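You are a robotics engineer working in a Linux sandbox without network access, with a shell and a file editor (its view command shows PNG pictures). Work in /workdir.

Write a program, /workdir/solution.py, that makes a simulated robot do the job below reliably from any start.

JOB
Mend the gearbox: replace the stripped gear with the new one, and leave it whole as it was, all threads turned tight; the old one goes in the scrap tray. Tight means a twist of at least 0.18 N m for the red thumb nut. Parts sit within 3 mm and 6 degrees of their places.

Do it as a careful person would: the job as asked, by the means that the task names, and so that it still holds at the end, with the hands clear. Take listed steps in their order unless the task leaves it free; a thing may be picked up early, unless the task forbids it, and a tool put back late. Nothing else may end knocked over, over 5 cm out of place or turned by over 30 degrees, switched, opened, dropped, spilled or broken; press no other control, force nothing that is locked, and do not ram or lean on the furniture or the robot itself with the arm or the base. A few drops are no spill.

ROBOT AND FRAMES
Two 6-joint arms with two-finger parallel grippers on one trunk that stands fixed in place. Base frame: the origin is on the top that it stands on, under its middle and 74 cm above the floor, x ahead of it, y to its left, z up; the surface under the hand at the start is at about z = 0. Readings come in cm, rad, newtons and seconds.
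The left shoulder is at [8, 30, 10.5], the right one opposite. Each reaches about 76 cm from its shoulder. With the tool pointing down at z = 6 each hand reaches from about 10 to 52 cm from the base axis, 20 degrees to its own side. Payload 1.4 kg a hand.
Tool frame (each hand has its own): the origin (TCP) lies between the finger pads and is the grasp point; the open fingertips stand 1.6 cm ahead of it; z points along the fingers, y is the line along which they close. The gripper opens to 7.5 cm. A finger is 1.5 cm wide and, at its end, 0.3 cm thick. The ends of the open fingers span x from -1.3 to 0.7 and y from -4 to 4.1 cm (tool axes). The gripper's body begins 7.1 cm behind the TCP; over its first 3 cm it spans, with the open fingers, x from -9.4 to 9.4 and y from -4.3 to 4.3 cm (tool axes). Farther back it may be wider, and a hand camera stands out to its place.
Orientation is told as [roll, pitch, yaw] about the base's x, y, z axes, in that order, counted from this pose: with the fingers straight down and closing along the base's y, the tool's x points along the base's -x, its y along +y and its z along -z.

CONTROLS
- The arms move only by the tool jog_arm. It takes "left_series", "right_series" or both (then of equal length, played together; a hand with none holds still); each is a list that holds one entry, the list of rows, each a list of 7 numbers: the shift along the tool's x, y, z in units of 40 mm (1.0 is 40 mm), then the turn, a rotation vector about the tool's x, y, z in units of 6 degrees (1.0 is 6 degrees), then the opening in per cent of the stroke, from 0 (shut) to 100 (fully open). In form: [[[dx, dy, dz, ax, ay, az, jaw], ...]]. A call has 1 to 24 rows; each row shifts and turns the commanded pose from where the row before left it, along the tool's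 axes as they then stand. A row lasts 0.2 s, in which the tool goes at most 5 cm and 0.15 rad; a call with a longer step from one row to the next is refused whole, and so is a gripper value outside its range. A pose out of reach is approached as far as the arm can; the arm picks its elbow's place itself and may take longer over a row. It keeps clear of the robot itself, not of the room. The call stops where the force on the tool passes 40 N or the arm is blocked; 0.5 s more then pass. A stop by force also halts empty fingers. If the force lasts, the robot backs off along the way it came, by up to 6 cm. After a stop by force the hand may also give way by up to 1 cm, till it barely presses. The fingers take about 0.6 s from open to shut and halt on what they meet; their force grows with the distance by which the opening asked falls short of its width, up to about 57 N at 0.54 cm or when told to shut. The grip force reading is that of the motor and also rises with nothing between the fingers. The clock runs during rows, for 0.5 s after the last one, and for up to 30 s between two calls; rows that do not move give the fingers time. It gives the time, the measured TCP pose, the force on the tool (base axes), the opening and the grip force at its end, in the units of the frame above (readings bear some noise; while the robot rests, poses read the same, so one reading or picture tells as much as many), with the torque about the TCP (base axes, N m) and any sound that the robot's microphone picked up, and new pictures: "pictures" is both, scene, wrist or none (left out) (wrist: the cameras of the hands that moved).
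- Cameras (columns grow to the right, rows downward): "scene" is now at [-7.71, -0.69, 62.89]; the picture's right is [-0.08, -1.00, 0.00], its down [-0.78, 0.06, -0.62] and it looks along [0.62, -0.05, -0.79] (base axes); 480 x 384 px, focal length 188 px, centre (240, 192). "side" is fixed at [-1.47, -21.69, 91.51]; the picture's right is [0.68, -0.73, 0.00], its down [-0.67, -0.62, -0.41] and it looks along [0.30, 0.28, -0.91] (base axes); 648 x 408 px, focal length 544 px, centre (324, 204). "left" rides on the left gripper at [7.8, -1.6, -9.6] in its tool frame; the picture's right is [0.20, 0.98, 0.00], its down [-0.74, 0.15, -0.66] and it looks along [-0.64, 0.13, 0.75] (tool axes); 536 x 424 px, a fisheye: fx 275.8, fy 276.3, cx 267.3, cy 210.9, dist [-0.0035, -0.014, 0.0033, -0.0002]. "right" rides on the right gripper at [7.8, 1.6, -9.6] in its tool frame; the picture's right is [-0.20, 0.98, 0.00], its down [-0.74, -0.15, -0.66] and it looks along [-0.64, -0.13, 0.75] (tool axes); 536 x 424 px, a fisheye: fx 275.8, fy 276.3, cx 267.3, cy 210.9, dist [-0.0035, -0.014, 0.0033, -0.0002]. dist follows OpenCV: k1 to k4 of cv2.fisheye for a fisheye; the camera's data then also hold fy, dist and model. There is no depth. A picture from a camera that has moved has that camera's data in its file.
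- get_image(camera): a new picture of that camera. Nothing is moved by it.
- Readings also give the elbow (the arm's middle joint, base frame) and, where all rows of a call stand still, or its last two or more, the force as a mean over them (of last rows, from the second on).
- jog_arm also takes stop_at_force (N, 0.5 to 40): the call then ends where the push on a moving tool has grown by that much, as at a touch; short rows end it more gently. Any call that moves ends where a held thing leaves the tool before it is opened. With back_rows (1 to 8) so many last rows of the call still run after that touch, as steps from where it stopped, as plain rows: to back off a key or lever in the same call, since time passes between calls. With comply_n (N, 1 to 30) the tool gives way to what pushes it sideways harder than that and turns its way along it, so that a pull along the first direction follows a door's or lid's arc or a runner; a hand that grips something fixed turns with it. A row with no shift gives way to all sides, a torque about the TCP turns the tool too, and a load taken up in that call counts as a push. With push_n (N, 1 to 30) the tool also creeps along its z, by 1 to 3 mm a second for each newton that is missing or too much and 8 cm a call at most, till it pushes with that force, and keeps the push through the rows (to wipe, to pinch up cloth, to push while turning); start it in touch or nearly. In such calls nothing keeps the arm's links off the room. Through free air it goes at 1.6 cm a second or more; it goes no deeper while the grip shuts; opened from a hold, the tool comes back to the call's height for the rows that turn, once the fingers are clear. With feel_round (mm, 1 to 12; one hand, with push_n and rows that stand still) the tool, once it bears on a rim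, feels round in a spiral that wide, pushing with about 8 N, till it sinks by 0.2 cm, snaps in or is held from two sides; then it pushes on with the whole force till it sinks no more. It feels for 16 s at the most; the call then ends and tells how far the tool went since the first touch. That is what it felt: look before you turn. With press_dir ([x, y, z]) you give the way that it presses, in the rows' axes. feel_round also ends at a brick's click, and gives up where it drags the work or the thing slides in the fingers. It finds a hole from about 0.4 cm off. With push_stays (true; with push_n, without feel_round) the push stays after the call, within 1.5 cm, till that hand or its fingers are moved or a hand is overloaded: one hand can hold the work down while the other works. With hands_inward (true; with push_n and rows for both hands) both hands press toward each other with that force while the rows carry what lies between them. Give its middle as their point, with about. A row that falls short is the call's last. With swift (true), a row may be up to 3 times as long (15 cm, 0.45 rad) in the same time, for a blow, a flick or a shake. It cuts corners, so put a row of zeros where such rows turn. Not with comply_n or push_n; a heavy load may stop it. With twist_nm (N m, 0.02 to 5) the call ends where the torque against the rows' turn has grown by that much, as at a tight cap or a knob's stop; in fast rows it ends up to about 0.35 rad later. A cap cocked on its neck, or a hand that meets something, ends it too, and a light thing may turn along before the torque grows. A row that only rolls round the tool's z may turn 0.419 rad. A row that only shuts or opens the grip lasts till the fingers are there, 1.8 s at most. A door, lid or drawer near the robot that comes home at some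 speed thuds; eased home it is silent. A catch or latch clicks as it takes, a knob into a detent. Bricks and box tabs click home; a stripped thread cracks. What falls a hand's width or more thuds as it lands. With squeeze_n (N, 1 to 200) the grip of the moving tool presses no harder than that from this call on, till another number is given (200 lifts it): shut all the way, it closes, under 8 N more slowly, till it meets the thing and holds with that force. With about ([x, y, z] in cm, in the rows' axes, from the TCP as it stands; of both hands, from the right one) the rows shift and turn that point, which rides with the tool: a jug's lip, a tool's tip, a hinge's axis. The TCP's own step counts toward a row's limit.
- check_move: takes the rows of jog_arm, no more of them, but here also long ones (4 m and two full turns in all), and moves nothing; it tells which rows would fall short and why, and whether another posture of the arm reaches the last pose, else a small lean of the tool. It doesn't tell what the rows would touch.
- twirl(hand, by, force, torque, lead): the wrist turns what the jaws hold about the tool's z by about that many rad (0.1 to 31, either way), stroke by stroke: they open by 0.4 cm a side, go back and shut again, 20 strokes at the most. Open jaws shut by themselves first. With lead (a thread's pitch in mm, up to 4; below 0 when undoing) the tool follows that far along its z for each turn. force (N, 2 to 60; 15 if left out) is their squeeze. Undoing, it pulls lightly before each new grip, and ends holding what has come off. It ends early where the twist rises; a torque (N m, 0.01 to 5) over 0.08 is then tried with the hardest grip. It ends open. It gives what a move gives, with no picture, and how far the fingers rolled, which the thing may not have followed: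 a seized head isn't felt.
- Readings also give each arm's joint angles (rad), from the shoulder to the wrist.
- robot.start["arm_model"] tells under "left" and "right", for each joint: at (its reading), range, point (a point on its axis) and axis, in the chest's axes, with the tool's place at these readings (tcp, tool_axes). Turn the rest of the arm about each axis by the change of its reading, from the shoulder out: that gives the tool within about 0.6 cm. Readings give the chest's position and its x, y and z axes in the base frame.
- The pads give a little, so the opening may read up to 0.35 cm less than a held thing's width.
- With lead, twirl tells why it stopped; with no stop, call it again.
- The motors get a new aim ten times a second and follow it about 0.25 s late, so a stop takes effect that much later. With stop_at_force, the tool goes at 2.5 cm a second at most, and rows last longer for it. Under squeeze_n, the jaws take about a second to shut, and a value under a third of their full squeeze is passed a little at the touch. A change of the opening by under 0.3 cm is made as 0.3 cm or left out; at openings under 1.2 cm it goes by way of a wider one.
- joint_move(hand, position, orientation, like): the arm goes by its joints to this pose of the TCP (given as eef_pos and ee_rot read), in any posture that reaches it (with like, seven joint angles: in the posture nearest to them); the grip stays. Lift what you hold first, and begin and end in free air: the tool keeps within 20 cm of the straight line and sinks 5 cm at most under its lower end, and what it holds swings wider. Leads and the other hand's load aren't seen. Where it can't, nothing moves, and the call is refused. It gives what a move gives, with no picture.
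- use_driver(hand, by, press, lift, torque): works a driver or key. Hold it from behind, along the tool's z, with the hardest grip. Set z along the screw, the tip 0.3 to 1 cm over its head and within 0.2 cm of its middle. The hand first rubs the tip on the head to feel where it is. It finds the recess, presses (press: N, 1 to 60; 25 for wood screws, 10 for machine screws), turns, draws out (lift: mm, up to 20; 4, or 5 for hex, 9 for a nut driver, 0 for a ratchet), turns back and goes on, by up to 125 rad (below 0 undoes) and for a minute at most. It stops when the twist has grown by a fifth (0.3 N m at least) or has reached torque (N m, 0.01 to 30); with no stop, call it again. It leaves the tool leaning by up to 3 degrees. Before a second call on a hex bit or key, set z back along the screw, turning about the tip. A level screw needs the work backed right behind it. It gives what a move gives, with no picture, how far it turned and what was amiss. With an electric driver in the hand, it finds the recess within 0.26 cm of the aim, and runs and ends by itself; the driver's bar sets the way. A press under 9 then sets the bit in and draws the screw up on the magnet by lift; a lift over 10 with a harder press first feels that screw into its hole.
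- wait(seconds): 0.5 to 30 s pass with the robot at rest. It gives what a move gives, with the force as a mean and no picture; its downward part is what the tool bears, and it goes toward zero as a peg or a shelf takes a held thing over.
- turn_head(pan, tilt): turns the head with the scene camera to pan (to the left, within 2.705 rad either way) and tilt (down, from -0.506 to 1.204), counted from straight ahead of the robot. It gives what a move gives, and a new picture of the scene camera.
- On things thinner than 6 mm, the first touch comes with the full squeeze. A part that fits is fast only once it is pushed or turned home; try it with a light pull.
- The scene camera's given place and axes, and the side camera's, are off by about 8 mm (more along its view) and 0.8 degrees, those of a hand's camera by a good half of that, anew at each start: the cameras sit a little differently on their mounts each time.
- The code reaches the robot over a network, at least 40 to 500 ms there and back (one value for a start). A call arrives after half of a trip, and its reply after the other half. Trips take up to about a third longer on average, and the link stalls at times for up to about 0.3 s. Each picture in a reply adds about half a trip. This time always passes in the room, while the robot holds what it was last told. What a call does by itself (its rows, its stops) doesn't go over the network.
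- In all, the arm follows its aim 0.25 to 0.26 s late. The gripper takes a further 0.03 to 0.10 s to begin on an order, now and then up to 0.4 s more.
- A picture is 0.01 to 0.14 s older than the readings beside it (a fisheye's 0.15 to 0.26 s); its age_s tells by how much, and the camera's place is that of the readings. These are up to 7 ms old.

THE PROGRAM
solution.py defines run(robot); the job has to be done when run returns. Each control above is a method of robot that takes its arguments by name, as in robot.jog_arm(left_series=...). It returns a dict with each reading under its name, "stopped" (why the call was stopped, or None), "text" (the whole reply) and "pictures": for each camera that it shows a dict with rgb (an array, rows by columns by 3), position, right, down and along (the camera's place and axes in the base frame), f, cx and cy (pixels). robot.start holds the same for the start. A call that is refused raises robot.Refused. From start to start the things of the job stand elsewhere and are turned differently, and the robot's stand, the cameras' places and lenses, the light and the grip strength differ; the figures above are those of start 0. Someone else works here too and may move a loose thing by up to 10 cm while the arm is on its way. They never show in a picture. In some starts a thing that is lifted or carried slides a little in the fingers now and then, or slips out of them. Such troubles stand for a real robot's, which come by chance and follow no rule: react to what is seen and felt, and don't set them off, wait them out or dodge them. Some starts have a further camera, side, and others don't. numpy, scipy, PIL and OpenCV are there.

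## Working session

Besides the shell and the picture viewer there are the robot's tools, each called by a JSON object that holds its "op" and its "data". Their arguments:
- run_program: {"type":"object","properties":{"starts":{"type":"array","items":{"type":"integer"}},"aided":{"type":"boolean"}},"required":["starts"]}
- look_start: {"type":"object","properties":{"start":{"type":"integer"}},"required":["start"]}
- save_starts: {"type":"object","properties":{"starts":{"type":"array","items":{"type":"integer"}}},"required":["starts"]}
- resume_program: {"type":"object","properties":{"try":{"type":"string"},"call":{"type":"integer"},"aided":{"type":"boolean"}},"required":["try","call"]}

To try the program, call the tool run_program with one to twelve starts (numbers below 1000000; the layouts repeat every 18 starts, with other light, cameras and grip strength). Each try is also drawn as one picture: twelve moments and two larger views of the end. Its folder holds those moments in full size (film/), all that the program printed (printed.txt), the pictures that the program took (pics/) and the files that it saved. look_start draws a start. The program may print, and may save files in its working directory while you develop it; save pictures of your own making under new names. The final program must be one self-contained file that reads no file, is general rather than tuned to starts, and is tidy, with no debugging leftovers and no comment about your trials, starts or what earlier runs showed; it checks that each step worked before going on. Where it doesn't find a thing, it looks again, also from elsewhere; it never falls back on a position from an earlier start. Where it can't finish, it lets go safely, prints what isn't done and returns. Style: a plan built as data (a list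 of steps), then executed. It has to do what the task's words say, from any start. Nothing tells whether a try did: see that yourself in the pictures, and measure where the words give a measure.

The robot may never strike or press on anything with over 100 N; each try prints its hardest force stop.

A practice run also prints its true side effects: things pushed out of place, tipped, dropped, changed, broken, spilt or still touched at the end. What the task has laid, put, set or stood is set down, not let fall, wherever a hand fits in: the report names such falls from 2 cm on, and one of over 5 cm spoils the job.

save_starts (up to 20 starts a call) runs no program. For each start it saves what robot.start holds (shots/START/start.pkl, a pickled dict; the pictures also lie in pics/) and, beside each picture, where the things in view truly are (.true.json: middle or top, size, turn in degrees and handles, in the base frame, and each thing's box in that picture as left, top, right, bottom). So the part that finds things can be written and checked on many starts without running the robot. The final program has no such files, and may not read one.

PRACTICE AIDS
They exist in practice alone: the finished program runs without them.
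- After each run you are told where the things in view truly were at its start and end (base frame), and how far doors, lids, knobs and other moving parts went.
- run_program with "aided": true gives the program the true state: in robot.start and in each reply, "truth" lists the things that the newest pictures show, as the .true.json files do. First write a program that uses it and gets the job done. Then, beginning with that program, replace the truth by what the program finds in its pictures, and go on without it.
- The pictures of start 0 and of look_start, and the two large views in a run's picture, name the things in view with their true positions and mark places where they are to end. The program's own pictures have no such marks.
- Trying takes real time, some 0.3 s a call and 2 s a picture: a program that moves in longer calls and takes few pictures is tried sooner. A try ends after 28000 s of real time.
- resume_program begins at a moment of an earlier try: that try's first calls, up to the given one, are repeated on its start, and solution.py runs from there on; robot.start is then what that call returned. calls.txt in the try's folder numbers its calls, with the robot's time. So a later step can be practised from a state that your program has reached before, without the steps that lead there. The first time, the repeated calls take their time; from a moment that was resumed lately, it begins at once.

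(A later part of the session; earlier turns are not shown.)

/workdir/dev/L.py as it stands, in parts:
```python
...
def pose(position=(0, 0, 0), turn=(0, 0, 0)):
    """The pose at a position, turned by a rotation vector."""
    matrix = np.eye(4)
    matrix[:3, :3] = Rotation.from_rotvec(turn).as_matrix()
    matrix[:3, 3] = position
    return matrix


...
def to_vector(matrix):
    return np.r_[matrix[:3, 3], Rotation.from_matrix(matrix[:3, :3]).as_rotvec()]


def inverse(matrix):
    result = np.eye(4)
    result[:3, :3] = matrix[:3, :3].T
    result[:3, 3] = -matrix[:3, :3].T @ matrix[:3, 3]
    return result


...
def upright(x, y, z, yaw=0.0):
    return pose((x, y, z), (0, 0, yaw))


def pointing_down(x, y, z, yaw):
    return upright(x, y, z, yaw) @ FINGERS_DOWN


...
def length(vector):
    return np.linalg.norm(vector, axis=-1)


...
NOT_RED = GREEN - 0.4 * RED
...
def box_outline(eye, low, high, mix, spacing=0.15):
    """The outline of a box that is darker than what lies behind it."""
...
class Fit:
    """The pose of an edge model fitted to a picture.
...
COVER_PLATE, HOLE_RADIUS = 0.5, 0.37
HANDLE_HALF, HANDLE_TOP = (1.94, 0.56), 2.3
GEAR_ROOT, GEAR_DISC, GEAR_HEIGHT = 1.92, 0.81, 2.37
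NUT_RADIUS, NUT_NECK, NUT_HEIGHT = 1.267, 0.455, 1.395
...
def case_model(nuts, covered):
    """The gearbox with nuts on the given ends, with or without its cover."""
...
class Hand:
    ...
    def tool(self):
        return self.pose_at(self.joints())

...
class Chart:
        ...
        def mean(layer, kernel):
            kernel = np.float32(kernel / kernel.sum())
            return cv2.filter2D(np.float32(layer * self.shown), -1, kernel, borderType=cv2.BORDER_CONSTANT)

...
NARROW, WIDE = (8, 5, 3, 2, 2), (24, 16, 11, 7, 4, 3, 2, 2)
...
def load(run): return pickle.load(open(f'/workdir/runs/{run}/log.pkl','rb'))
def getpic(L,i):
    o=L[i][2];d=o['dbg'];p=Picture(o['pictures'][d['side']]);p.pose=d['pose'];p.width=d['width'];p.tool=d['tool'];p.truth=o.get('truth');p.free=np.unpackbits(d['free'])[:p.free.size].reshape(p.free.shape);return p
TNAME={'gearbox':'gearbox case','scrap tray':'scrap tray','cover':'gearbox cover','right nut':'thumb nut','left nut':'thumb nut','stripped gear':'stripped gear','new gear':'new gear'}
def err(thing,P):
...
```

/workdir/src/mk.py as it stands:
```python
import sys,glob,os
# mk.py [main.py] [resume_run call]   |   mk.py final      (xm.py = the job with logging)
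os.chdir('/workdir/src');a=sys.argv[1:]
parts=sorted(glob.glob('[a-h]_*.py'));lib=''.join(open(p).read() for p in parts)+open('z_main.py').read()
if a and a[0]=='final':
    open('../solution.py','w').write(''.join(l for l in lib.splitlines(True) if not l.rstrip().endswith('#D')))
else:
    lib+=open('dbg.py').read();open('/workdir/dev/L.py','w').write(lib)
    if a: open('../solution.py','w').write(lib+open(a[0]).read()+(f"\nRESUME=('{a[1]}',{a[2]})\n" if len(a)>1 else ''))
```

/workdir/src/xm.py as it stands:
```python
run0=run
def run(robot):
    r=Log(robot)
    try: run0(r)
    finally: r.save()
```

```bash
cd /workdir; cp -r src /workdir/dev/src014; cat src/x5.py src/x6.py | head -60; for r in 015_start2 016_start9; do echo $r; grep -v "fit \|choose" runs/$r/notes.txt | tail -32 | cut -c1-170; done; cat dev/t9.py; cat dev/t7.py
```

```text
def press_home(job, hand, seat, clearance, wiggle):
    part = hand.load
    for x, y in ((0, 0), (0.25, 0), (-0.25, 0), (0, 0.25), (0, -0.25), (0.3, 0.3)):
        home = line_up(job, hand, pose((x, y, 0)) @ seat, clearance + 0.3)
        t0=hand.link.readings['time_s'];p0=hand.tool()[:3,3];g0=tr('new gear')
        reply=hand.link.call("jog_arm", **{f"{hand.side}_series": [hand.rows([hand.aim]*2)]}, push_n=10, feel_round=5)
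        note('FEEL',x,y,reply['time_s']-t0,hand.tool()[:3,3]-p0,'h',hand.tool()[2, 3] - home[2, 3],hand.reading('force'),g0,tr('new gear','case'),reply['stopped'])
        if x==y==0: note([l for l in reply['text'].split('\n') if not l.startswith(('left','right','chest','head'))])
        hand.aim=hand.goal=hand.joints()
        hand.move(raised(home, clearance + 1), 0.4)
        note('after',hand.tool()[:3,3]-hand.pose_at(hand.goal)[:3,3])
        hand.aim=hand.goal=hand.joints()
        hand.link.call('joint_move',hand=hand.side,position=list(map(float,hand.reading('eef_pos'))),orientation=list(map(float,hand.reading('ee_rot'))))
    raise SystemExit
run0=run
def run(robot):
    r=Log(robot)
    try: run0(r)
    except SystemExit: pass
    finally: r.save()
tighten0=tighten
def tighten(job, nut):
    if len(LOG.log)<RESUME[1]: return tighten0(job,nut)
    hand = job.nearest_hand(job.where(nut))
    (low, high), height = straddle(job, hand, nut, 1)
    for press in (0,1.0):
        start = at_stud(job, nut, COVER_TOP, min(high, (low + high) / 2 + 0.8))
        hand.move(start, 0.5)
        hand.settle(start, 0.08, 3)
        close_on(hand, nut, 200)
        if press: hand.lift(-press)
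        y0=yaw_of(hand.tool());g0=yaw_of(hand.pose_at(hand.goal))
        for k in range(16 if not press else 26):
            hand.roll(0.05,0.035)
            R=LOG.log[-1][2];T=[t for t in R['truth'] if 'centre' in t and ('nut' in t['name'] or 'case' in t['name'])]
            note('TW',g0-yaw_of(hand.pose_at(hand.goal)),y0-yaw_of(hand.tool()),(hand.aim-hand.joints())*1e3,hand.reading('ft_torque')[2],hand.reading('force'),[t['yaw'] for t in T])
        hand.grip(opening(nut));hand.relax()
    raise SystemExit
PLAN=[s._replace(action=tighten) if s.action is tighten0 else s for s in PLAN]
run0=run
def run(robot):
    r=Log(robot)
    try: run0(r)
    except SystemExit: pass
    finally: r.save()
015_start2
[346] line up 0.39 e[0.56 -0.15 0.21] tilt2 e[0.65 -0.12 -0.00] y0
[357] watch new gear 64 0.77 64 0.77 [-0.01 -0.00 0.01 0.02 0.01 -0.00] [-0.03 0.00 0.03 0.20 0.39 -0.00] e[0.56 -0.27 0.04] tilt1
[357] line up 0.07 e[0.56 -0.27 0.04] tilt1 e[0.64 -0.23 -0.04] y-0
[358] FEEL 0 0 27.90 [-0.01 0.40 -0.52] h 2.33 [0.70 -2.60 8.10] [[new gear [25.70 -1.30 6.70] -62.00 1]] [[new gear [25.70 -1.30 6.70] -62.00 1] [gearbox c [25.40 -2.40 
[358] [time_s: 854.4 the right tool went since the first touch: [-0.06, 0.1, 0.0]]
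[359] after [0.02 0.38 -1.00]
[365] watch new gear 65 0.77 65 0.77 [-0.00 0.01 0.00 0.06 0.02 0.00] [-0.02 0.02 0.00 0.46 0.60 -0.00] e[0.55 -0.21 0.13] tilt1
[365] line up 0.00 e[0.55 -0.21 0.13] tilt1 e[0.65 -0.18 -0.02] y0
[366] FEEL 0.25 0 18.70 [0.05 0.49 -0.20] h 2.33 [0.00 -1.10 6.60] [[new gear [25.70 -1.50 6.40] -63.00 1]] [[new gear [25.70 -1.50 6.40] -63.00 1] [gearbox c [25.40 -2.4
[367] after [0.17 0.41 -1.00]
[373] watch new gear 65 0.79 65 0.77 [0.00 -0.00 -0.00 0.02 0.04 0.00] [-0.01 0.00 -0.03 0.35 1.09 -0.00] e[0.55 -0.16 0.16] tilt1
[373] line up 0.09 e[0.55 -0.16 0.16] tilt1 e[0.59 -0.14 -0.04] y0
[379] watch new gear 69 0.84 69 0.84 [-0.00 0.00 -0.00 0.04 0.02 0.00] [-0.02 0.01 -0.02 0.42 0.84 -0.00] e[0.52 -0.16 0.16] tilt1
[379] line up 0.01 e[0.52 -0.16 0.16] tilt1 e[0.60 -0.12 -0.04] y0
[380] FEEL -0.25 0 19.10 [0.03 0.42 -0.18] h 2.39 [1.20 -2.10 8.00] [[new gear [25.80 -1.00 6.40] -63.00 1]] [[new gear [25.80 -1.00 6.40] -63.00 1] [gearbox c [25.40 -2.
[381] after [0.02 0.41 -0.95]
[393] watch new gear 63 0.79 64 0.81 [0.00 -0.00 0.00 -0.00 0.04 0.00] [-0.01 0.00 -0.02 0.17 0.84 -0.00] e[0.61 -0.17 0.14] tilt2
[393] line up 0.13 e[0.61 -0.17 0.14] tilt2 e[0.64 -0.14 -0.02] y0
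[404] watch new gear 64 0.77 67 0.77 [0.00 0.00 -0.00 0.01 0.04 0.00] [-0.02 0.01 -0.04 0.42 1.47 -0.01] e[0.65 -0.22 0.16] tilt2
[404] line up 0.10 e[0.65 -0.22 0.16] tilt2 e[0.71 -0.17 -0.03] y0
[405] FEEL 0 0.25 19.00 [-0.00 0.39 -0.32] h 2.35 [-0.20 -0.80 6.70] [[new gear [26.00 -1.20 6.50] -64.00 2]] [[new gear [26.00 -1.20 6.50] -64.00 2] [gearbox c [25.40 -2
[406] after [-0.11 0.37 -0.96]
[412] watch new gear 66 0.81 69 0.84 [0.01 0.00 -0.01 0.05 0.03 0.00] [0.01 0.00 -0.05 0.39 0.88 -0.00] e[0.55 -0.11 0.14] tilt1
[412] line up 0.19 e[0.55 -0.11 0.14] tilt1 e[0.58 -0.09 -0.05] y0
[415] watch new gear 65 0.81 66 0.81 [0.00 0.00 -0.01 0.04 0.03 0.00] [-0.01 0.01 -0.03 0.35 0.81 -0.00] e[0.55 -0.11 0.15] tilt1
[415] line up 0.06 e[0.55 -0.11 0.15] tilt1 e[0.58 -0.10 -0.03] y0
[416] FEEL 0 -0.25 18.90 [0.12 0.50 -0.23] h 2.33 [-0.10 -1.90 7.20] [[new gear [25.50 -1.20 6.40] -65.00 1]] [[new gear [25.50 -1.20 6.40] -65.00 1] [gearbox c [25.40 -2
[417] after [0.01 0.49 -0.96]
[426] watch new gear 68 0.85 66 0.83 [-0.00 -0.00 -0.00 0.02 0.03 0.00] [-0.03 0.00 -0.03 0.36 1.40 -0.00] e[0.54 -0.18 0.11] tilt1
[426] line up 0.07 e[0.54 -0.18 0.11] tilt1 e[0.59 -0.18 -0.04] y0
[427] FEEL 0.30 0.30 18.80 [-0.17 0.14 -0.23] h 2.30 [-0.60 -2.60 6.40] [[new gear [25.90 -1.60 6.40] -65.00 1]] [[new gear [25.90 -1.60 6.40] -65.00 1] [gearbox c [25.40
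[428] after [-0.12 0.20 -1.03]
016_start9
[725] TW 0.55 0.50 [11.08 5.08 -2.55 -1.60 -6.54 -64.29] 0.38 [0.10 0.70 0.20] [-113.00 -112.00 -8.00]
[726] TW 0.60 0.55 [10.71 4.10 -1.23 -3.78 -7.84 -64.64] 0.41 [0.20 2.30 -0.10] [-113.00 -115.00 -8.00]
[727] TW 0.65 0.59 [12.07 2.72 0.35 -3.89 -5.43 -67.30] 0.49 [1.30 1.30 1.60] [-113.00 -117.00 -8.00]
[728] TW 0.70 0.64 [11.65 4.53 -0.84 -2.27 -7.33 -71.72] 0.44 [0.90 0.20 0.90] [-113.00 -120.00 -8.00]
[729] TW 0.75 0.68 [13.38 3.08 1.03 -3.92 -5.48 -76.99] 0.52 [0.10 -0.10 0.20] [-113.00 -122.00 -8.00]
[730] TW 0.80 0.73 [13.13 2.26 1.71 -5.55 -6.72 -80.22] 0.58 [0.10 2.90 0.30] [-113.00 -124.00 -8.00]
[736] TW 0.05 0.02 [1.09 21.86 12.85 -41.37 -5.23 -52.00] 0.34 [-0.50 2.30 3.50] [-113.00 -124.00 -8.00]
[737] TW 0.10 0.07 [5.07 21.95 11.41 -32.63 0.31 -51.15] 0.24 [-2.20 1.40 1.40] [-113.00 -124.00 -8.00]
[738] TW 0.15 0.12 [8.02 25.62 7.76 -21.86 2.44 -47.40] 0.24 [-0.50 0.60 2.50] [-113.00 -124.00 -8.00]
[739] TW 0.20 0.16 [9.73 23.92 9.91 -23.77 1.77 -57.66] 0.32 [-0.20 1.40 4.30] [-113.00 -125.00 -8.00]
[740] TW 0.25 0.19 [11.34 24.49 8.89 -22.84 2.24 -68.08] 0.35 [1.00 0.60 3.60] [-113.00 -125.00 -8.00]
[741] TW 0.30 0.23 [11.15 25.18 8.76 -21.26 -0.39 -81.29] 0.54 [0.40 -0.50 4.40] [-113.00 -125.00 -8.00]
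[742] TW 0.35 0.28 [12.84 18.79 16.88 -29.05 1.19 -84.52] 0.52 [0.70 -0.40 4.20] [-113.00 -127.00 -8.00]
[743] TW 0.40 0.32 [12.93 20.46 14.84 -26.76 0.73 -88.48] 0.59 [-0.50 0.90 2.30] [-113.00 -129.00 -8.00]
[744] TW 0.45 0.37 [13.59 23.21 11.56 -23.34 0.14 -93.85] 0.59 [-0.30 -0.70 4.80] [-113.00 -131.00 -8.00]
[745] TW 0.50 0.41 [14.57 23.21 11.27 -22.74 1.77 -95.90] 0.63 [-1.20 0.00 3.30] [-113.00 -133.00 -8.00]
[746] TW 0.55 0.47 [11.88 20.25 15.00 -25.32 -1.43 -88.53] 0.62 [-0.30 1.40 3.70] [-113.00 -133.00 -8.00]
[747] TW 0.60 0.52 [12.98 20.31 14.62 -24.75 1.21 -86.46] 0.58 [-0.40 0.30 2.80] [-113.00 -134.00 -8.00]
[748] TW 0.65 0.58 [11.06 21.84 12.96 -22.81 -0.70 -79.37] 0.57 [1.10 0.50 3.80] [-113.00 -135.00 -8.00]
[749] TW 0.70 0.64 [10.68 21.40 11.89 -23.24 -0.73 -69.72] 0.50 [-2.10 2.30 2.30] [-113.00 -135.00 -8.00]
[750] TW 0.75 0.70 [9.06 16.70 17.75 -28.47 -1.63 -60.30] 0.39 [-1.20 0.10 3.30] [-113.00 -135.00 -8.00]
[751] TW 0.80 0.76 [7.82 19.21 14.74 -25.75 -1.10 -54.54] 0.32 [0.70 0.20 2.90] [-113.00 -135.00 -8.00]
[752] TW 0.85 0.82 [8.45 18.17 15.80 -24.86 1.65 -43.88] 0.22 [-0.90 0.40 3.70] [-113.00 -136.00 -8.00]
[753] TW 0.90 0.86 [7.63 16.71 17.84 -24.62 -2.96 -56.69] 0.26 [0.40 0.80 2.70] [-113.00 -136.00 -8.00]
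[754] TW 0.95 0.90 [10.60 12.86 23.08 -26.71 0.30 -61.69] 0.29 [0.60 2.30 1.90] [-113.00 -136.00 -8.00]
[755] TW 1.00 0.93 [11.24 8.89 28.45 -26.96 -2.05 -80.03] 0.57 [-0.80 0.80 3.70] [-113.00 -136.00 -8.00]
[756] TW 1.05 0.97 [10.89 3.77 35.75 -26.10 -5.22 -89.37] 0.61 [1.70 -0.70 3.70] [-113.00 -137.00 -8.00]
[757] TW 1.10 1.02 [11.96 6.13 27.72 -18.08 -3.27 -93.25] 0.65 [0.50 0.40 2.40] [-113.00 -137.00 -8.00]
[758] TW 1.15 1.07 [12.16 4.14 29.51 -20.88 -3.24 -94.02] 0.71 [0.50 0.50 4.40] [-113.00 -138.00 -8.00]
[759] TW 1.20 1.12 [12.10 2.99 30.55 -24.38 -1.23 -88.03] 0.54 [-0.50 0.30 2.80] [-113.00 -138.00 -8.00]
[760] TW 1.25 1.18 [10.52 3.14 30.78 -27.79 -2.99 -82.58] 0.49 [0.30 1.10 3.00] [-113.00 -139.00 -8.00]
[761] TW 1.30 1.24 [9.19 0.02 35.04 -32.62 -1.23 -72.85] 0.46 [1.40 1.30 3.10] [-113.00 -139.00 -8.00]
from L import *
import sys,re,glob
def T(L,i,n):
    t=[t for t in L[i][2].get('truth') or [] if n in t['name'] and 'centre' in t];return t[0] if t else None
what=sys.argv[2]
for d in sorted(glob.glob(f'/workdir/runs/{sys.argv[1]}_start*')):
    run=d.split('/')[-1];L=load(run);on=False;out=[];lastp=-9
    for l in open(d+'/notes.txt'):
        i=int(l[1:l.index(']')])
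        if '==' in l: on=what in l
        if not on: continue
        if 'line up' in l: lu=i;m=float(l.split()[3])
        if 'press' in l and lu>lastp:
            lastp=i
            def off(i):
                g=T(L,i,what.split()[-1] if 'cover' in what else 'new gear');s,b=T(L,i,'small gear'),T(L,i,'large gear')
                s,b=np.array(s['centre'][:2]),np.array(b['centre'][:2]);c=s+(b-s)*((4.8-(0 if 'cover' in what else 1.16))/8.48);return np.array(g['centre'][:2])-c
            side=[k for k in L[i][1] if 'series' in k][0][:-7]
            dp=np.array(L[i][2][side+'_eef_pos'][:2])-L[lu][2][side+'_eef_pos'][:2] if side+'_eef_pos' in L[lu][2] else np.array(L[i][2][side+'_eef_pos'][:2])-L[lu-1][2][side+'_eef_pos'][:2]
            out.append(f"m{m:.2f} lu{off(lu).round(1)} pr{off(i).round(1)} h{l.split()[2]}".replace(' 0.',' .').replace('-0.','-.').replace('[0.','[.').replace('  ',' '))
    print(run[4:],' | '.join(out[:7]))
from L import *
ims=[]
for run,first,idx in (('013_start13',234,(341,352,363)),('013_start1',215,(326,337,348,355,371))):
    L=load(run);p=getpic(L,first);t=[t for t in p.truth if 'cover' in t['name']][0]
    G=upright(*t['centre'][:2],t['foot_top_z'][0],np.radians(t['yaw']));f=Fit(p,G,cover_model,[1,1,1,.05,.05,.05],WIDE);H=inverse(p.tool)@f.pose
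    if H[1,1]<0: H=H@upright(0,0,0,np.pi)
    print(run,'held',v6(H@FINGERS_DOWN).round(2),f.count,f.share)
    for i in idx:
        i=min([j for j,l in enumerate(L) if 'dbg' in l[2]],key=lambda j:abs(j-i));p=getpic(L,i)
        for dz,dx,dp in ((0,0,0),(.4,0,0),(0,.4,0),(0,0,.08),(-.3,-.3,-.06)):
            g=p.tool@H@pose((dx,0,dz),(0,dp,0))
            f=Fit(p,g,cover_model,[.5,.05,.5,.01,.15,.01],WIDE)
            print(i,(dx,dz,dp),f.count,round(f.share,2),v6(inverse(p.tool)@f.pose@FINGERS_DOWN).round(2))
            if dz==dx==dp==0: ims.append(drawfit(p,f,1.5,(100,0,420,280)))
sheet(ims,4)
```

```bash
cd /workdir; ls runs/014_start9 runs/014_start9/film | head -40; for s in 5 9; do cat runs/014_start$s/printed.txt | cut -c1-200 | tail; done; cd dev; python3 t9.py 014 "fit the new gear" | cut -c1-200 | head -40
```

```text
runs/014_start9:
calls.txt
film
film.png
log.pkl
notes.txt
pics
printed.txt
solution.py

runs/014_start9/film:
00_0s.png
01_46s.png
02_84s.png
03_166s.png
04_235s.png
05_372s.png
06_517s.png
07_751s.png
08_880s.png
09_1088s.png
10_1276s.png
11_1532s.png
lift the cover off - the cover is not where it was
lift the cover off - the cover does not stay where it is seen
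lift the cover off - the cover is not where it was
fit the cover - the gearbox is not where it was
screw the right nut on - the right nut is not where it was
screw the right nut on - the right nut has not taken the thread
screw the right nut on - the right nut has not taken the thread
screw the right nut on - the right nut has not taken the thread
screw the right nut on - the right nut has not taken the thread
The gearbox is mended.
lift the cover off - the right hand was stopped in row 10 (right hand): the held thing left the tool; the commanded pose is now the measured one
lift the cover off - the right hand was stopped in row 10 (right hand): the held thing left the tool; the commanded pose is now the measured one
screw the left nut on - the left nut is not where it was
The gearbox is mended.
start0 m0.21 lu[-. -.2] pr[-.1 -.5] h2.19 | m0.48 lu[ .3 -.5] pr[ .3 -.6] h2.16 | m0.43 lu[ .2 -.6] pr[ .3 -.8] h2.13 | m0.51 lu[ .2 -.4] pr[ .2 -.4] h2.21 | m0.49 lu[ .4 -.5] pr[ .4 -.8] h2.11 | m0.3
start1 m0.07 lu[.1 . ] pr[.1 .1] h2.34 | m0.02 lu[.2 . ] pr[.1 . ] h2.38 | m0.08 lu[ .1 -.2] pr[ .1 -.2] h2.34
start10 m0.03 lu[ .1 -.1] pr[. .] h-.00
start16 
start17 m0.05 lu[.2 .1] pr[.3 .3] h2.27 | m0.10 lu[.2 .2] pr[.2 .3] h2.28 | m0.06 lu[.2 .1] pr[.3 .3] h2.32 | m0.09 lu[-.  .2] pr[.1 .2] h2.35 | m0.02 lu[.2 .3] pr[.2 .3] h2.31 | m0.07 lu[.1 .1] pr[.2
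start2 m0.07 lu[ .1 -. ] pr[.4 .2] h2.26 | m0.18 lu[ .3 -. ] pr[.4 .2] h2.25 | m0.08 lu[ .2 -.1] pr[.4 .1] h2.23 | m0.32 lu[.5 .3] pr[.5 .4] h2.29 | m0.06 lu[.3 .1] pr[.6 .4] h2.28 | m0.06 lu[-. -.] p
start4 m0.03 lu[ .1 -.1] pr[ . -.] h0.07
start5 m0.08 lu[ .1 -.1] pr[. .] h-.01
start6 m0.08 lu[.1 . ] pr[.2 .2] h2.39 | m0.05 lu[.2 .1] pr[.3 .2] h2.42 | m0.07 lu[-. -.1] pr[.1 .1] h2.42
start7 m0.02 lu[ .1 -. ] pr[ . -.] h0.04
start8 m0.12 lu[. .1] pr[-.1 . ] h0.11
start9 m0.08 lu[ .1 -.1] pr[ .1 -.1] h2.32
```

```bash
cd /workdir; python3 src/mk.py; cat > dev/t15.py <<'EOF'
# relative perception error of held/seated part against the case, in the tool frame (truth rounded to 1 mm)
from L import *
import L as M,sys,glob
np.set_printoptions(precision=2,suppress=True,linewidth=200)
def T(o,n): return [t for t in o.get('truth') or [] if n in t['name'] and 'centre' in t]
D=[]
for d in sorted(glob.glob('/workdir/runs/014_start*')):
    run=d.split('/')[-1];Lg=load(run);step=''
    for l in open(d+'/notes.txt'):
        i=int(l[1:l.index(']')])
        if '==' in l: step=l.split('==')[1].strip()
        if 'line up' in l:
            j=max(k for k in range(i+1) if 'dbg' in Lg[k][2]);p=getpic(Lg,j);o=Lg[j][2]
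            name='new gear' if 'gear' in step else 'cover' if 'cover' in step else 'nut'
            s,b,c=T(o,'small gear'),T(o,'large gear'),T(o,'gearbox case')
            if not c or not T(o,name): continue
            t=min(T(o,name),key=lambda t:length(np.array(t['centre'][:2])-p.tool[:2,3]))
            D.append(dict(run=run,j=j,name=name,p=p,t=t,c=c[0],s=s,b=b,step=step))
pickle.dump(D,open('/tmp/lu.pkl','wb'));print(len(D),D[0]['t'],D[0]['c'])
EOF
cd dev; python3 t15.py
```

```text
221 {'name': 'new gear', 'centre': [20.4, 1.1, 6.6], 'size': [4.8, 4.7, 2.4], 'yaw': -66.0, 'tilt': 1, 'foot_top_z': [5.3, 7.8]} {'name': 'gearbox case', 'centre': [20.3, 0.3, 3.2], 'size': [21.6, 11.2, 6.4], 'yaw': -90.0, 'tilt': 0, 'foot_top_z': [0.0, 6.4]}
```

```bash
cd /workdir/dev; cat > t16.py <<'EOF'
from L import *
import L as M,sys
np.set_printoptions(precision=2,suppress=True,linewidth=200)
D=pickle.load(open('/tmp/lu.pkl','rb'))
def handle_model(eye): return box_outline(eye, [-HANDLE_HALF[0], -HANDLE_HALF[1], COVER_PLATE], [*HANDLE_HALF, HANDLE_TOP], NOT_RED)
def prep():
    seen={}
    for d in D:
        k=(d['run'],d['name'],d['step']);seen[k]=seen.get(k,0)+1
        if seen[k]>4: continue
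        p,c,t=d['p'],d['c'],d['t'];C=upright(*c['centre'][:2],0,np.radians(c['yaw']))
        f=Fit(p,C,case_model([1,-1] if d['name']=='nut' else [],d['name']=='nut'),[2,2,1,.03,.03,.15],WIDE)
        if f.count<80 or f.share<.4: continue
        if d['s'] and d['b']:
            s,b=np.array(d['s'][0]['centre'][:2]),np.array(d['b'][0]['centre'][:2]);C[:2,3]=(C[:2,3]+2*(s+(b-s)*4.8/8.48))/3
        h={'new gear':GEAR_HEIGHT,'cover':HANDLE_TOP,'nut':NUT_HEIGHT}[d['name']]
        P=upright(*t['centre'][:2],(t['centre'][2]+np.mean(t['foot_top_z']))/2-h/2,np.radians(t['yaw']))
        G=f.pose@inverse(C)@P
        R=p.tool@inverse(pointing_down(0,0,0,0));
        if d['name']=='cover' and np.dot(R[:3,0],G[:3,0])<0: R=R@upright(0,0,0,np.pi)
        G[:3,:3]=R[:3,:3];d['G']=G
        yield d
E=list(prep())
def ev(name,model,spread,show=True):
    out={}
    for d in E:
        if d['name']!=name: continue
        p=d['p'];f=Fit(p,d['G'],model,spread,NARROW)
        if f.share>.45: out.setdefault(d['run'][9:],[]).append(np.r_[p.tool[:3,:3].T@(f.pose[:3,3]-d['G'][:3,3]),np.degrees(to_vector(inverse(d['G'])@f.pose)[3:]),f.count,f.share,d['t']['tilt']])
    A=np.array([np.mean(v,0) for v in out.values()])
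    if show:
        for k,v in out.items(): print(k,len(v),np.mean(v,0))
    print(name,'mean',A.mean(0),'sd',A.std(0))
if __name__=='__main__':
    S=[.5,.3,.5,.02,.02,.02]
    ev('new gear',gear_model,S);ev('nut',nut_model,S);ev('cover',handle_model,[.5,.3,.5,.02,.1,.02]);ev('cover',cover_model,[.5,.3,.5,.02,.1,.02])
EOF
python3 t16.py
```

```text
0 4 [ 0.08  0.02 -0.07  0.01  0.41  0.   77.    0.88  0.5 ]
1 4 [ 0.17  0.   -0.19 -0.34  0.11  0.   66.25  0.83  0.75]
10 2 [ 0.15  0.01 -0.16 -0.25  0.81 -0.   65.    0.77  0.5 ]
17 4 [ 0.15  0.03 -0.17  0.    0.38  0.   69.5   0.86  0.25]
2 4 [ 0.11 -0.01 -0.08  0.22  0.28 -0.   66.5   0.82  1.25]
4 2 [ 0.15  0.01 -0.06  0.25  0.42  0.   70.    0.85  0.  ]
5 4 [ 0.1   0.03 -0.06  0.8   0.51  0.   72.75  0.87  0.25]
6 3 [ 0.19  0.04 -0.23  0.23  0.65 -0.   73.    0.92  0.33]
7 2 [ 0.08  0.02 -0.03 -0.33  0.66 -0.   63.5   0.78  0.  ]
8 3 [ 0.11  0.01 -0.18  0.37  0.46  0.   68.    0.83  0.33]
9 2 [ 0.09  0.01 -0.08  0.69  0.06  0.   64.    0.8   0.  ]
new gear mean [ 0.13  0.01 -0.12  0.15  0.43  0.   68.68  0.84  0.38] sd [0.04 0.01 0.07 0.36 0.22 0.   4.05 0.04 0.36]
0 8 [-0.02  0.02 -0.07 -0.11 -0.57 -0.   51.62  0.79  0.62]
1 6 [-0.03  0.02  0.    0.08 -0.15  0.   57.    0.88  1.17]
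10 5 [ 0.01  0.05 -0.02 -0.14  0.03 -0.   60.6   0.99  1.  ]
17 2 [-0.05  0.05  0.05  0.19 -0.56 -0.   60.5   0.98  1.  ]
2 2 [ 0.07 -0.   -0.06  0.11 -0.57 -0.   59.5   0.91  0.5 ]
4 3 [-0.    0.02  0.02  0.28 -0.57  0.   58.    1.    1.33]
5 6 [-0.02 -0.   -0.02 -0.23 -0.59 -0.   62.33  0.99  1.  ]
6 6 [-0.06 -0.    0.05  0.16 -0.44 -0.   59.5   0.92  0.67]
7 4 [-0.03  0.01  0.06 -0.42 -0.24 -0.   57.5   0.93  0.5 ]
8 1 [-0.1   0.1   0.02 -0.08 -0.19  0.   52.    0.71  1.  ]
9 5 [-0.02 -0.01 -0.01  0.13 -0.34 -0.   56.8   0.9   1.2 ]
nut mean [-0.02  0.02  0.   -0.   -0.38 -0.   57.76  0.91  0.91] sd [0.04 0.03 0.04 0.2  0.21 0.   3.23 0.08 0.28]
0 2 [-0.08  0.    0.06 -0.27  0.89  0.11 30.5   0.62  0.5 ]
1 4 [ 0.04  0.   -0.03 -0.16  0.1   0.32 31.75  0.99  0.5 ]
10 1 [-0.06 -0.    0.09 -0.54  0.61  0.14 33.    0.78  0.  ]
17 2 [-0.01 -0.1   0.06  0.14 -0.05  0.01 24.5   0.97  1.  ]
2 4 [ 0.09  0.05 -0.18 -0.22 -0.04  0.25 40.    0.83  0.75]
4 1 [-0.01 -0.03  0.02  0.18  0.7  -0.54 36.    0.92  1.  ]
5 4 [-0.03  0.02  0.02 -0.56  0.15 -0.1  29.75  1.    0.5 ]
6 2 [-0.07 -0.03  0.1  -0.09  0.28 -0.04 32.5   0.62  0.5 ]
7 2 [-0.04  0.04  0.08 -0.31 -0.55  0.36 32.5   0.75  0.5 ]
8 1 [-0.13 -0.    0.14  0.01  0.11 -0.4  32.    0.64  0.  ]
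9 3 [-0.04 -0.02  0.03 -0.1  -0.42  0.02 28.67  1.    0.67]
cover mean [-0.03 -0.01  0.04 -0.18  0.16  0.01 31.92  0.83  0.54] sd [0.06 0.04 0.08 0.23 0.42 0.27 3.77 0.15 0.31]
0 2 [ -0.04  -0.    -0.     0.01   0.89   0.11 130.5    0.8    0.5 ]
1 4 [  0.05   0.    -0.02  -0.22  -0.18   0.09 145.75   0.87   0.5 ]
10 1 [ -0.     0.     0.01  -0.57   0.06  -0.33 118.     0.81   0.  ]
17 2 [  0.02  -0.09   0.     0.13  -0.68  -0.13 118.     0.8    1.  ]
2 4 [  0.03   0.01  -0.01  -0.17  -0.44  -0.06 144.     0.91   0.75]
4 1 [  0.03   0.01  -0.03  -0.1    0.37  -0.06 135.     0.77   1.  ]
5 4 [ -0.04   0.03   0.02  -0.12  -0.34   0.04 121.25   0.78   0.5 ]
6 2 [ -0.01  -0.02   0.01  -0.1    0.08  -0.36 126.     0.73   0.5 ]
7 2 [  0.01   0.03  -0.01  -0.11  -0.62  -0.23 134.5    0.83   0.5 ]
8 1 [ -0.06   0.02   0.04   0.28  -0.3   -0.08 118.     0.82   0.  ]
9 3 [  0.01  -0.02  -0.04   0.12  -0.41  -0.2  136.67   0.84   0.67]
cover mean [ -0.    -0.    -0.    -0.08  -0.14  -0.11 129.79   0.81   0.54] sd [0.03 0.03 0.02 0.21 0.44 0.15 9.81 0.05 0.31]
```

```bash
cd /workdir/dev; cat > t17.py <<'EOF'
from t16 import *
S=[.5,.3,.5,.02,.02,.02]
for root,disc in ((1.92,.81),(1.94,.81),(1.95,.81),(1.96,.81),(1.94,.85),(1.95,.78),(1.95,.85),(1.95,.9)):
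    M.GEAR_ROOT,M.GEAR_DISC=root,disc;print(root,disc,end=' ');ev('new gear',gear_model,S,False)
EOF
python3 t17.py; grep -h "fit new gear\|fit stripped" ../runs/014_start*/notes.txt | awk '$5>50' | cut -c1-140 | awk 'NR%4==0' | head -30;  grep -h "watch new gear" ../runs/014_start[1-7]/notes.txt | cut -c1-170 | awk 'NR%9==1' | head
```

```text
1.92 0.81 new gear mean [ 0.13  0.01 -0.12  0.15  0.43  0.   68.68  0.84  0.38] sd [0.04 0.01 0.07 0.36 0.22 0.   4.05 0.04 0.36]
1.94 0.81 new gear mean [ 0.06 -0.   -0.02  0.18  0.52  0.   68.64  0.84  0.38] sd [0.04 0.01 0.06 0.37 0.2  0.   3.82 0.04 0.36]
1.95 0.81 new gear mean [ 0.02 -0.01  0.03  0.2   0.56  0.   68.45  0.84  0.38] sd [0.03 0.01 0.06 0.37 0.19 0.   4.07 0.04 0.36]
1.96 0.81 new gear mean [-0.01 -0.02  0.08  0.21  0.6   0.   68.39  0.83  0.38] sd [0.03 0.01 0.06 0.37 0.19 0.   4.09 0.04 0.36]
1.94 0.85 new gear mean [ 0.08  0.   -0.01  0.18  0.73  0.   67.13  0.81  0.38] sd [0.03 0.01 0.05 0.37 0.16 0.   4.38 0.04 0.36]
1.95 0.78 new gear mean [ 0.   -0.01  0.03  0.17  0.32  0.   68.79  0.84  0.38] sd [0.04 0.01 0.07 0.38 0.23 0.   4.08 0.04 0.36]
1.95 0.85 new gear mean [ 0.04 -0.01  0.03  0.19  0.76  0.   66.83  0.81  0.38] sd [0.03 0.01 0.05 0.37 0.18 0.   4.57 0.04 0.36]
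1.95 0.9 new gear mean [ 0.07 -0.    0.02  0.07  0.69  0.   62.33  0.74  0.38] sd [0.04 0.02 0.07 0.42 0.3  0.   6.96 0.09 0.36]
[297] fit new gear 111 0.98 [25.80 -26.34 0.16 -1.59 0.32 -89.98] e[-0.30 -0.34 -0.24]
[780] fit new gear 96 0.94 [20.37 1.21 2.72 -0.36 0.14 -90.29] e[0.17 -0.29 0.02]
[292] fit new gear 84 0.95 [25.95 -25.65 0.16 -1.27 0.45 -89.93] e[-0.25 -0.25 -0.24]
[254] fit stripped gear 80 0.73 [28.98 -2.52 2.82 -1.37 0.36 -107.38] e[-0.02 0.38 0.12]
[290] fit new gear 74 0.83 [23.56 -29.70 0.41 -0.87 0.10 -89.90] e[-0.94 -0.00 0.01]
[303] fit new gear 103 0.93 [26.58 -23.94 0.55 -1.28 1.85 -89.98] e[-0.12 -0.64 0.15]
[487] fit new gear 86 0.87 [19.82 -3.18 2.90 -0.50 0.98 -33.59] e[0.42 -0.88 0.20]
[300] fit new gear 91 0.89 [25.87 -29.15 0.37 -0.37 0.63 -89.87] e[0.37 -0.35 -0.03]
[303] fit new gear 93 0.81 [26.51 -27.15 0.39 -1.70 0.44 -90.02] e[-0.09 0.25 -0.01]
[338] fit new gear 86 0.88 [24.57 -1.23 2.65 -1.18 0.10 -144.51] e[-0.13 0.37 -0.05]
[428] fit new gear 90 0.96 [25.63 -19.99 0.22 -0.66 0.01 -89.96] e[-0.47 0.01 -0.18]
[242] fit stripped gear 82 0.72 [15.93 -4.31 2.92 -0.38 0.36 -115.96] e[-0.47 0.09 0.22]
[337] fit new gear 92 0.90 [17.60 -4.50 2.73 -0.69 0.01 -116.34] e[1.30 -0.10 0.03]
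[301] fit new gear 86 0.91 [21.95 -26.00 0.27 -1.79 0.63 -89.98] e[-1.15 -0.50 -0.13]
[332] fit stripped gear 102 0.85 [31.37 -2.98 2.62 -0.57 -1.46 -83.23] e[-1.93 -0.08 -0.08]
[408] fit new gear 95 0.91 [33.19 -3.01 2.86 -0.28 0.17 -82.76] e[0.09 -0.11 0.16]
[332] fit new gear 106 0.92 [25.53 -27.45 0.13 -2.02 -0.02 -90.10] e[-0.27 -0.15 -0.27]
[368] fit new gear 86 0.90 [19.26 -3.16 2.84 0.29 -0.01 -112.59] e[0.06 -0.16 0.14]
[305] watch new gear 63 0.79 60 0.72 [-0.04 0.01 0.03 -0.01 0.01 -0.00] [-0.11 0.01 0.12 -0.35 0.23 0.00] e[-0.07 -0.23 0.14] tilt2
[346] watch new gear 70 0.88 68 0.85 [-0.01 0.00 0.01 0.01 0.03 0.00] [-0.03 0.01 0.03 0.26 0.55 -0.00] e[0.56 -0.15 0.21] tilt2
[455] watch new gear 65 0.77 67 0.81 [0.00 -0.00 -0.01 0.03 0.02 0.00] [-0.01 0.00 -0.03 0.28 0.86 -0.00] e[0.59 -0.17 0.14] tilt1
[562] watch new gear 68 0.84 71 0.87 [-0.01 0.00 0.01 -0.11 0.03 -0.00] [-0.02 -0.01 0.03 -0.49 0.13 0.00] e[0.51 -0.16 0.19] tilt2
[332] watch new gear 69 0.84 68 0.82 [0.00 -0.01 -0.01 0.05 0.03 0.00] [-0.02 -0.00 -0.04 0.37 1.39 -0.00] e[-0.07 0.40 -0.01]
[330] watch new gear 76 0.97 74 0.94 [-0.01 0.00 0.02 0.02 0.05 0.00] [-0.08 0.01 0.05 0.31 1.58 -0.00] e[1.12 -0.10 0.32]
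```

```bash
cd /workdir; cat dev/t13.py; cd dev; python3 t13.py 014 | cut -c1-220 | head; python3 t13.py 013 | cut -c1-220 | head; cat > t18.py <<'EOF'
# things that jump between two calls while not held
from L import *
import sys,glob
for d in sorted(glob.glob(f'/workdir/runs/{sys.argv[1]}_start*')):
    Lg=load(d.split('/')[-1]);last={};N={int(l[1:l.index(']')]):l.split('==')[1].strip() for l in open(d+'/notes.txt') if '==' in l}
    for i,(n,k,o) in enumerate(Lg):
        T=[t for t in o.get('truth') or [] if 'centre' in t];names=[t['name'] for t in T]
        tcp=[np.array(o[s+'_eef_pos']) for s in ('left','right') if s+'_eef_pos' in o]
        if not tcp: continue
        for t in T:
            key=t['name'] if 'nut' not in t['name'] else t['name']+str(names[:T.index(t)].count(t['name']))
            if 'nut' in t['name'] and sum('nut' in x for x in names)<2: continue
            c=np.array(t['centre']);far=min(length(c-p) for p in tcp)>4
            if key in last and far and last[key][1] and length(c-last[key][0])>1: print(d[-8:],i,N.get(max([j for j in N if j<=i],default=0)),key,last[key][0],c,t['yaw']-last[key][2])
            last[key]=c,far,t['yaw']
EOF
python3 t18.py 014 | cut -c1-160 | head -50
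```

```text
# drops and slides from truth
from L import *
import sys,glob
for d in sorted(glob.glob(f'/workdir/runs/{sys.argv[1]}_start*')):
    L=load(d.split('/')[-1]);out=[]
    for i,(n,k,o) in enumerate(L):
        if o.get('stopped') and 'left the tool' in o['stopped']:
            side=[s for s in k if 'series' in s][0][:-7];w=L[i-1][2].get(side+'_width') or L[i-2][2].get(side+'_width');name='nut' if w>2.2 else 'cover' if w<1.35 else ' gear'
            def near(j,p):
                ts=[t for t in L[j][2].get('truth') or [] if name in t['name'] and 'centre' in t and t['name'].split()[0] not in('small','large') and (name!=' gear' or t['name'].endswith('gear'))]
                return min(ts,key=lambda t:length(np.subtract(t['centre'][:2],p[:2]))) if ts else None
            p=o[side+'_eef_pos'];p0=(L[i-1][2] if side+'_eef_pos' in L[i-1][2] else L[i-2][2])[side+'_eef_pos']
            t=near(min(i+3,len(L)-1),p);c=[t for t in o['truth'] if 'case' in t['name']]
            print(d.split('start')[-1],i,name,re.search(r'row \d+',o['stopped']).group(),'of',len(k[side+'_series'][0]),'from',np.round(p0,0),'at',np.round(p,0),'->',t and (t['centre'],t['yaw'],t['tilt']),'case',c and (c[0]['centre'][:2],c[0]['yaw']))
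5 237 cover row 10 of 11 from [30.  0.  8.] at [30.  0. 11.] -> ([30.5, 0.3, 6.4], -115.0, 0) case ([30.6, 0.3], -115.0)
8 129 nut row 16 of 24 from [ 34. -12.   8.] at [ 36. -11.   8.] -> ([34.4, -12.3, 7.0], -114.0, 0) case ([33.3, -4.0], -83.0)
8 145 nut row 17 of 24 from [ 34. -12.   8.] at [ 36. -11.   8.] -> ([34.4, -12.3, 7.0], -115.0, 0) case ([33.3, -4.0], -83.0)
8 161 nut row 15 of 24 from [ 34. -12.   8.] at [ 36. -12.   8.] -> ([34.4, -12.4, 7.0], -107.0, 0) case ([33.3, -4.0], -83.0)
8 178 nut row 14 of 24 from [ 34. -12.   8.] at [ 36. -12.   8.] -> ([34.3, -12.4, 7.0], -138.0, 0) case ([33.3, -4.0], -83.0)
9 243 cover row 10 of 10 from [19. -4.  8.] at [19. -4. 11.] -> ([18.6, -4.3, 7.5], -113.0, 0) case ([18.8, -4.1], -113.0)
9 267 cover row 10 of 17 from [19. -4. 12.] at [34. -8. 11.] -> ([33.3, -7.4, 1.2], -120.0, 0) case ([18.8, -4.1], -113.0)
3 207 cover row 4 of 18 from [25. -3. 11.] at [21. -2. 11.] -> ([18.1, -2.8, 3.5], -86.0, 46) case ([25.1, -2.9], -86.0)Traceback (most recent call last):
  File "/workdir/dev/t18.py", line 15, in <module>
    last[key]=c,far,t['yaw']
                    ~^^^^^^^
KeyError: 'yaw'
```

```bash
cd /workdir/dev; sed -i "s/t\['yaw'\]/t.get('yaw',0)/g" t18.py; python3 t18.py 014 | cut -c1-160 | head -40; grep -B6 "TROUBLE" ../runs/014_start9/notes.txt | grep -A6 -B0 "left nut" | tail -12 | cut -c1-170; grep -B4 "TROUBLE" ../runs/014_start5/notes.txt | tail -42 | cut -c1-150
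```

```text
4_start5 580 screw the right nut on red thumb nut1 [ 34.6 -18.5   1.1] [ 30.6 -21.4   1.1] 6.0
4_start9 569 screw the left nut on red thumb nut0 [17.  14.8  0.7] [9.6 9.2 0.7] 13.0
[243] STOP right stopped in row 10 (right hand): the held thing left the tool; the comm
[243] TROUBLE the right hand was stopped in row 10 (right hand): the held thing left the tool; the commanded pose is now the measured one
--
[258] fit cover 193 0.81 [18.78 -4.45 6.42 -0.19 0.35 -112.98] e[0.18 -0.15 0.12] y0
--
[571] fit left nut 0 0.00 [17.52 15.11 -0.35 0.00 0.00 -89.89] e[7.92 5.91 -0.35]
[571] fit left nut 2 0.02 [17.14 15.75 -0.47 -0.04 -0.01 -89.89] e[7.54 6.55 -0.47]
[571] fit left nut 94 1.00 [10.00 9.54 -0.26 -1.02 -0.03 -89.88] e[0.40 0.34 -0.26]
[571] fit left nut 49 0.40 [22.70 22.29 2.13 -20.41 22.91 -87.96] e[13.10 13.09 2.13]
[571] fit left nut 35 0.34 [24.45 18.86 1.76 -6.65 22.85 -88.70] e[14.85 9.66 1.76]
[571] fit left nut 17 0.00 [31.27 22.75 1.12 8.07 1.42 -89.70] e[21.67 13.55 1.12]
[571] TROUBLE the left nut is not where it was
--
[355] fit cover 123 0.29 [29.99 -0.28 4.44 1.30 -2.81 -114.66] e[-0.51 -0.58 -0.76] y0
[355] fit cover 124 0.29 [29.99 -0.28 4.44 1.30 -2.90 -114.65] e[-0.51 -0.58 -0.76] y0
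[355] fit cover 130 0.47 [29.23 -1.40 3.18 6.01 16.28 -114.98] e[-1.27 -1.70 -2.02] y0
[355] fit cover 92 0.20 [28.69 -2.47 2.93 10.31 19.35 -114.99] e[-1.81 -2.77 -2.27] y0
[355] TROUBLE the cover is not where it was
--
[521] fit gearbox 31 0.08 [36.25 5.01 0.31 -1.12 -13.72 177.09] e[5.65 4.71 0.31] y-67
[521] fit gearbox 54 0.17 [48.02 -9.36 0.04 2.80 -0.97 -70.25] e[17.42 -9.66 0.04] y45
[521] fit gearbox 39 0.10 [40.81 -8.92 -0.30 2.54 8.27 -128.31] e[10.21 -9.22 -0.30] y-13
[521] fit gearbox 25 0.11 [32.11 -8.92 -0.41 6.73 -3.22 -31.51] e[1.51 -9.22 -0.41] y84
[521] TROUBLE the gearbox is not where it was
--
[582] fit right nut 0 0.00 [34.33 -18.69 -0.22 0.00 0.00 -60.57] e[3.73 2.71 -0.62]
[582] fit right nut 0 0.00 [34.33 -18.69 -0.22 0.00 0.00 -60.57] e[3.73 2.71 -0.62]
[582] fit right nut 88 0.92 [30.17 -21.52 0.02 -0.87 -1.28 -60.55] e[-0.43 -0.12 -0.38]
[582] fit right nut 86 0.91 [57.31 -21.92 0.25 3.65 -46.21 -57.43] e[26.71 -0.52 -0.15]
[582] TROUBLE the right nut is not where it was
--
[646] right settle 8 [-0.37 0.26 0.23]
[648] watch right nut 64 0.96 64 0.96 [-0.01 0.01 0.01 -0.03 -0.07 -0.00] [0.01 0.00 0.02 -0.23 -1.06 -0.00] e[-0.12 0.19 -0.05] tilt1
[648] line up 0.31 e[-0.12 0.19 -0.05] tilt1 e[-0.04 0.21 -0.02] y-0
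[652] pull 1.27 [-2.00 -0.30 -1.30]
[652] TROUBLE the right nut has not taken the thread
--
[692] line up 0.24 e[-0.19 0.21 -0.06] e[-0.19 0.29 0.00] y0
[703] watch right nut 65 1.00 65 1.00 [-0.00 0.00 0.00 -0.01 -0.03 -0.00] [0.01 -0.00 -0.01 -0.06 -0.59 -0.00] e[-0.24 0.21 -0.07]
[703] line up 0.06 e[-0.24 0.21 -0.07] e[-0.20 0.32 -0.02] y0
[707] pull 1.27 [-0.30 0.00 -0.30]
[707] TROUBLE the right nut has not taken the thread
--
[756] right settle 8 [-0.40 0.21 -0.05]
[758] watch right nut 65 1.00 65 1.00 [0.00 -0.00 -0.00 -0.01 -0.04 -0.00] [0.03 -0.01 -0.03 -0.13 -0.88 -0.00] e[-0.07 0.15 0.02]
[758] line up 0.34 e[-0.07 0.15 0.02] e[-0.06 0.22 -0.02] y-0
[762] pull 1.18 [-0.50 -0.20 -0.50]
[762] TROUBLE the right nut has not taken the thread
--
[780] line up 0.27 e[-0.19 0.28 -0.05] e[-0.19 0.20 -0.00] y0
[791] watch right nut 65 1.00 65 1.00 [-0.00 0.00 -0.00 0.00 -0.02 -0.00] [0.01 0.00 -0.00 0.08 -0.34 -0.00] e[-0.17 0.24 -0.00]
[791] line up 0.11 e[-0.17 0.24 -0.00] e[-0.16 0.22 -0.02] y0
[795] pull 1.09 [-1.20 -1.30 -0.60]
[795] TROUBLE the right nut has not taken the thread
```

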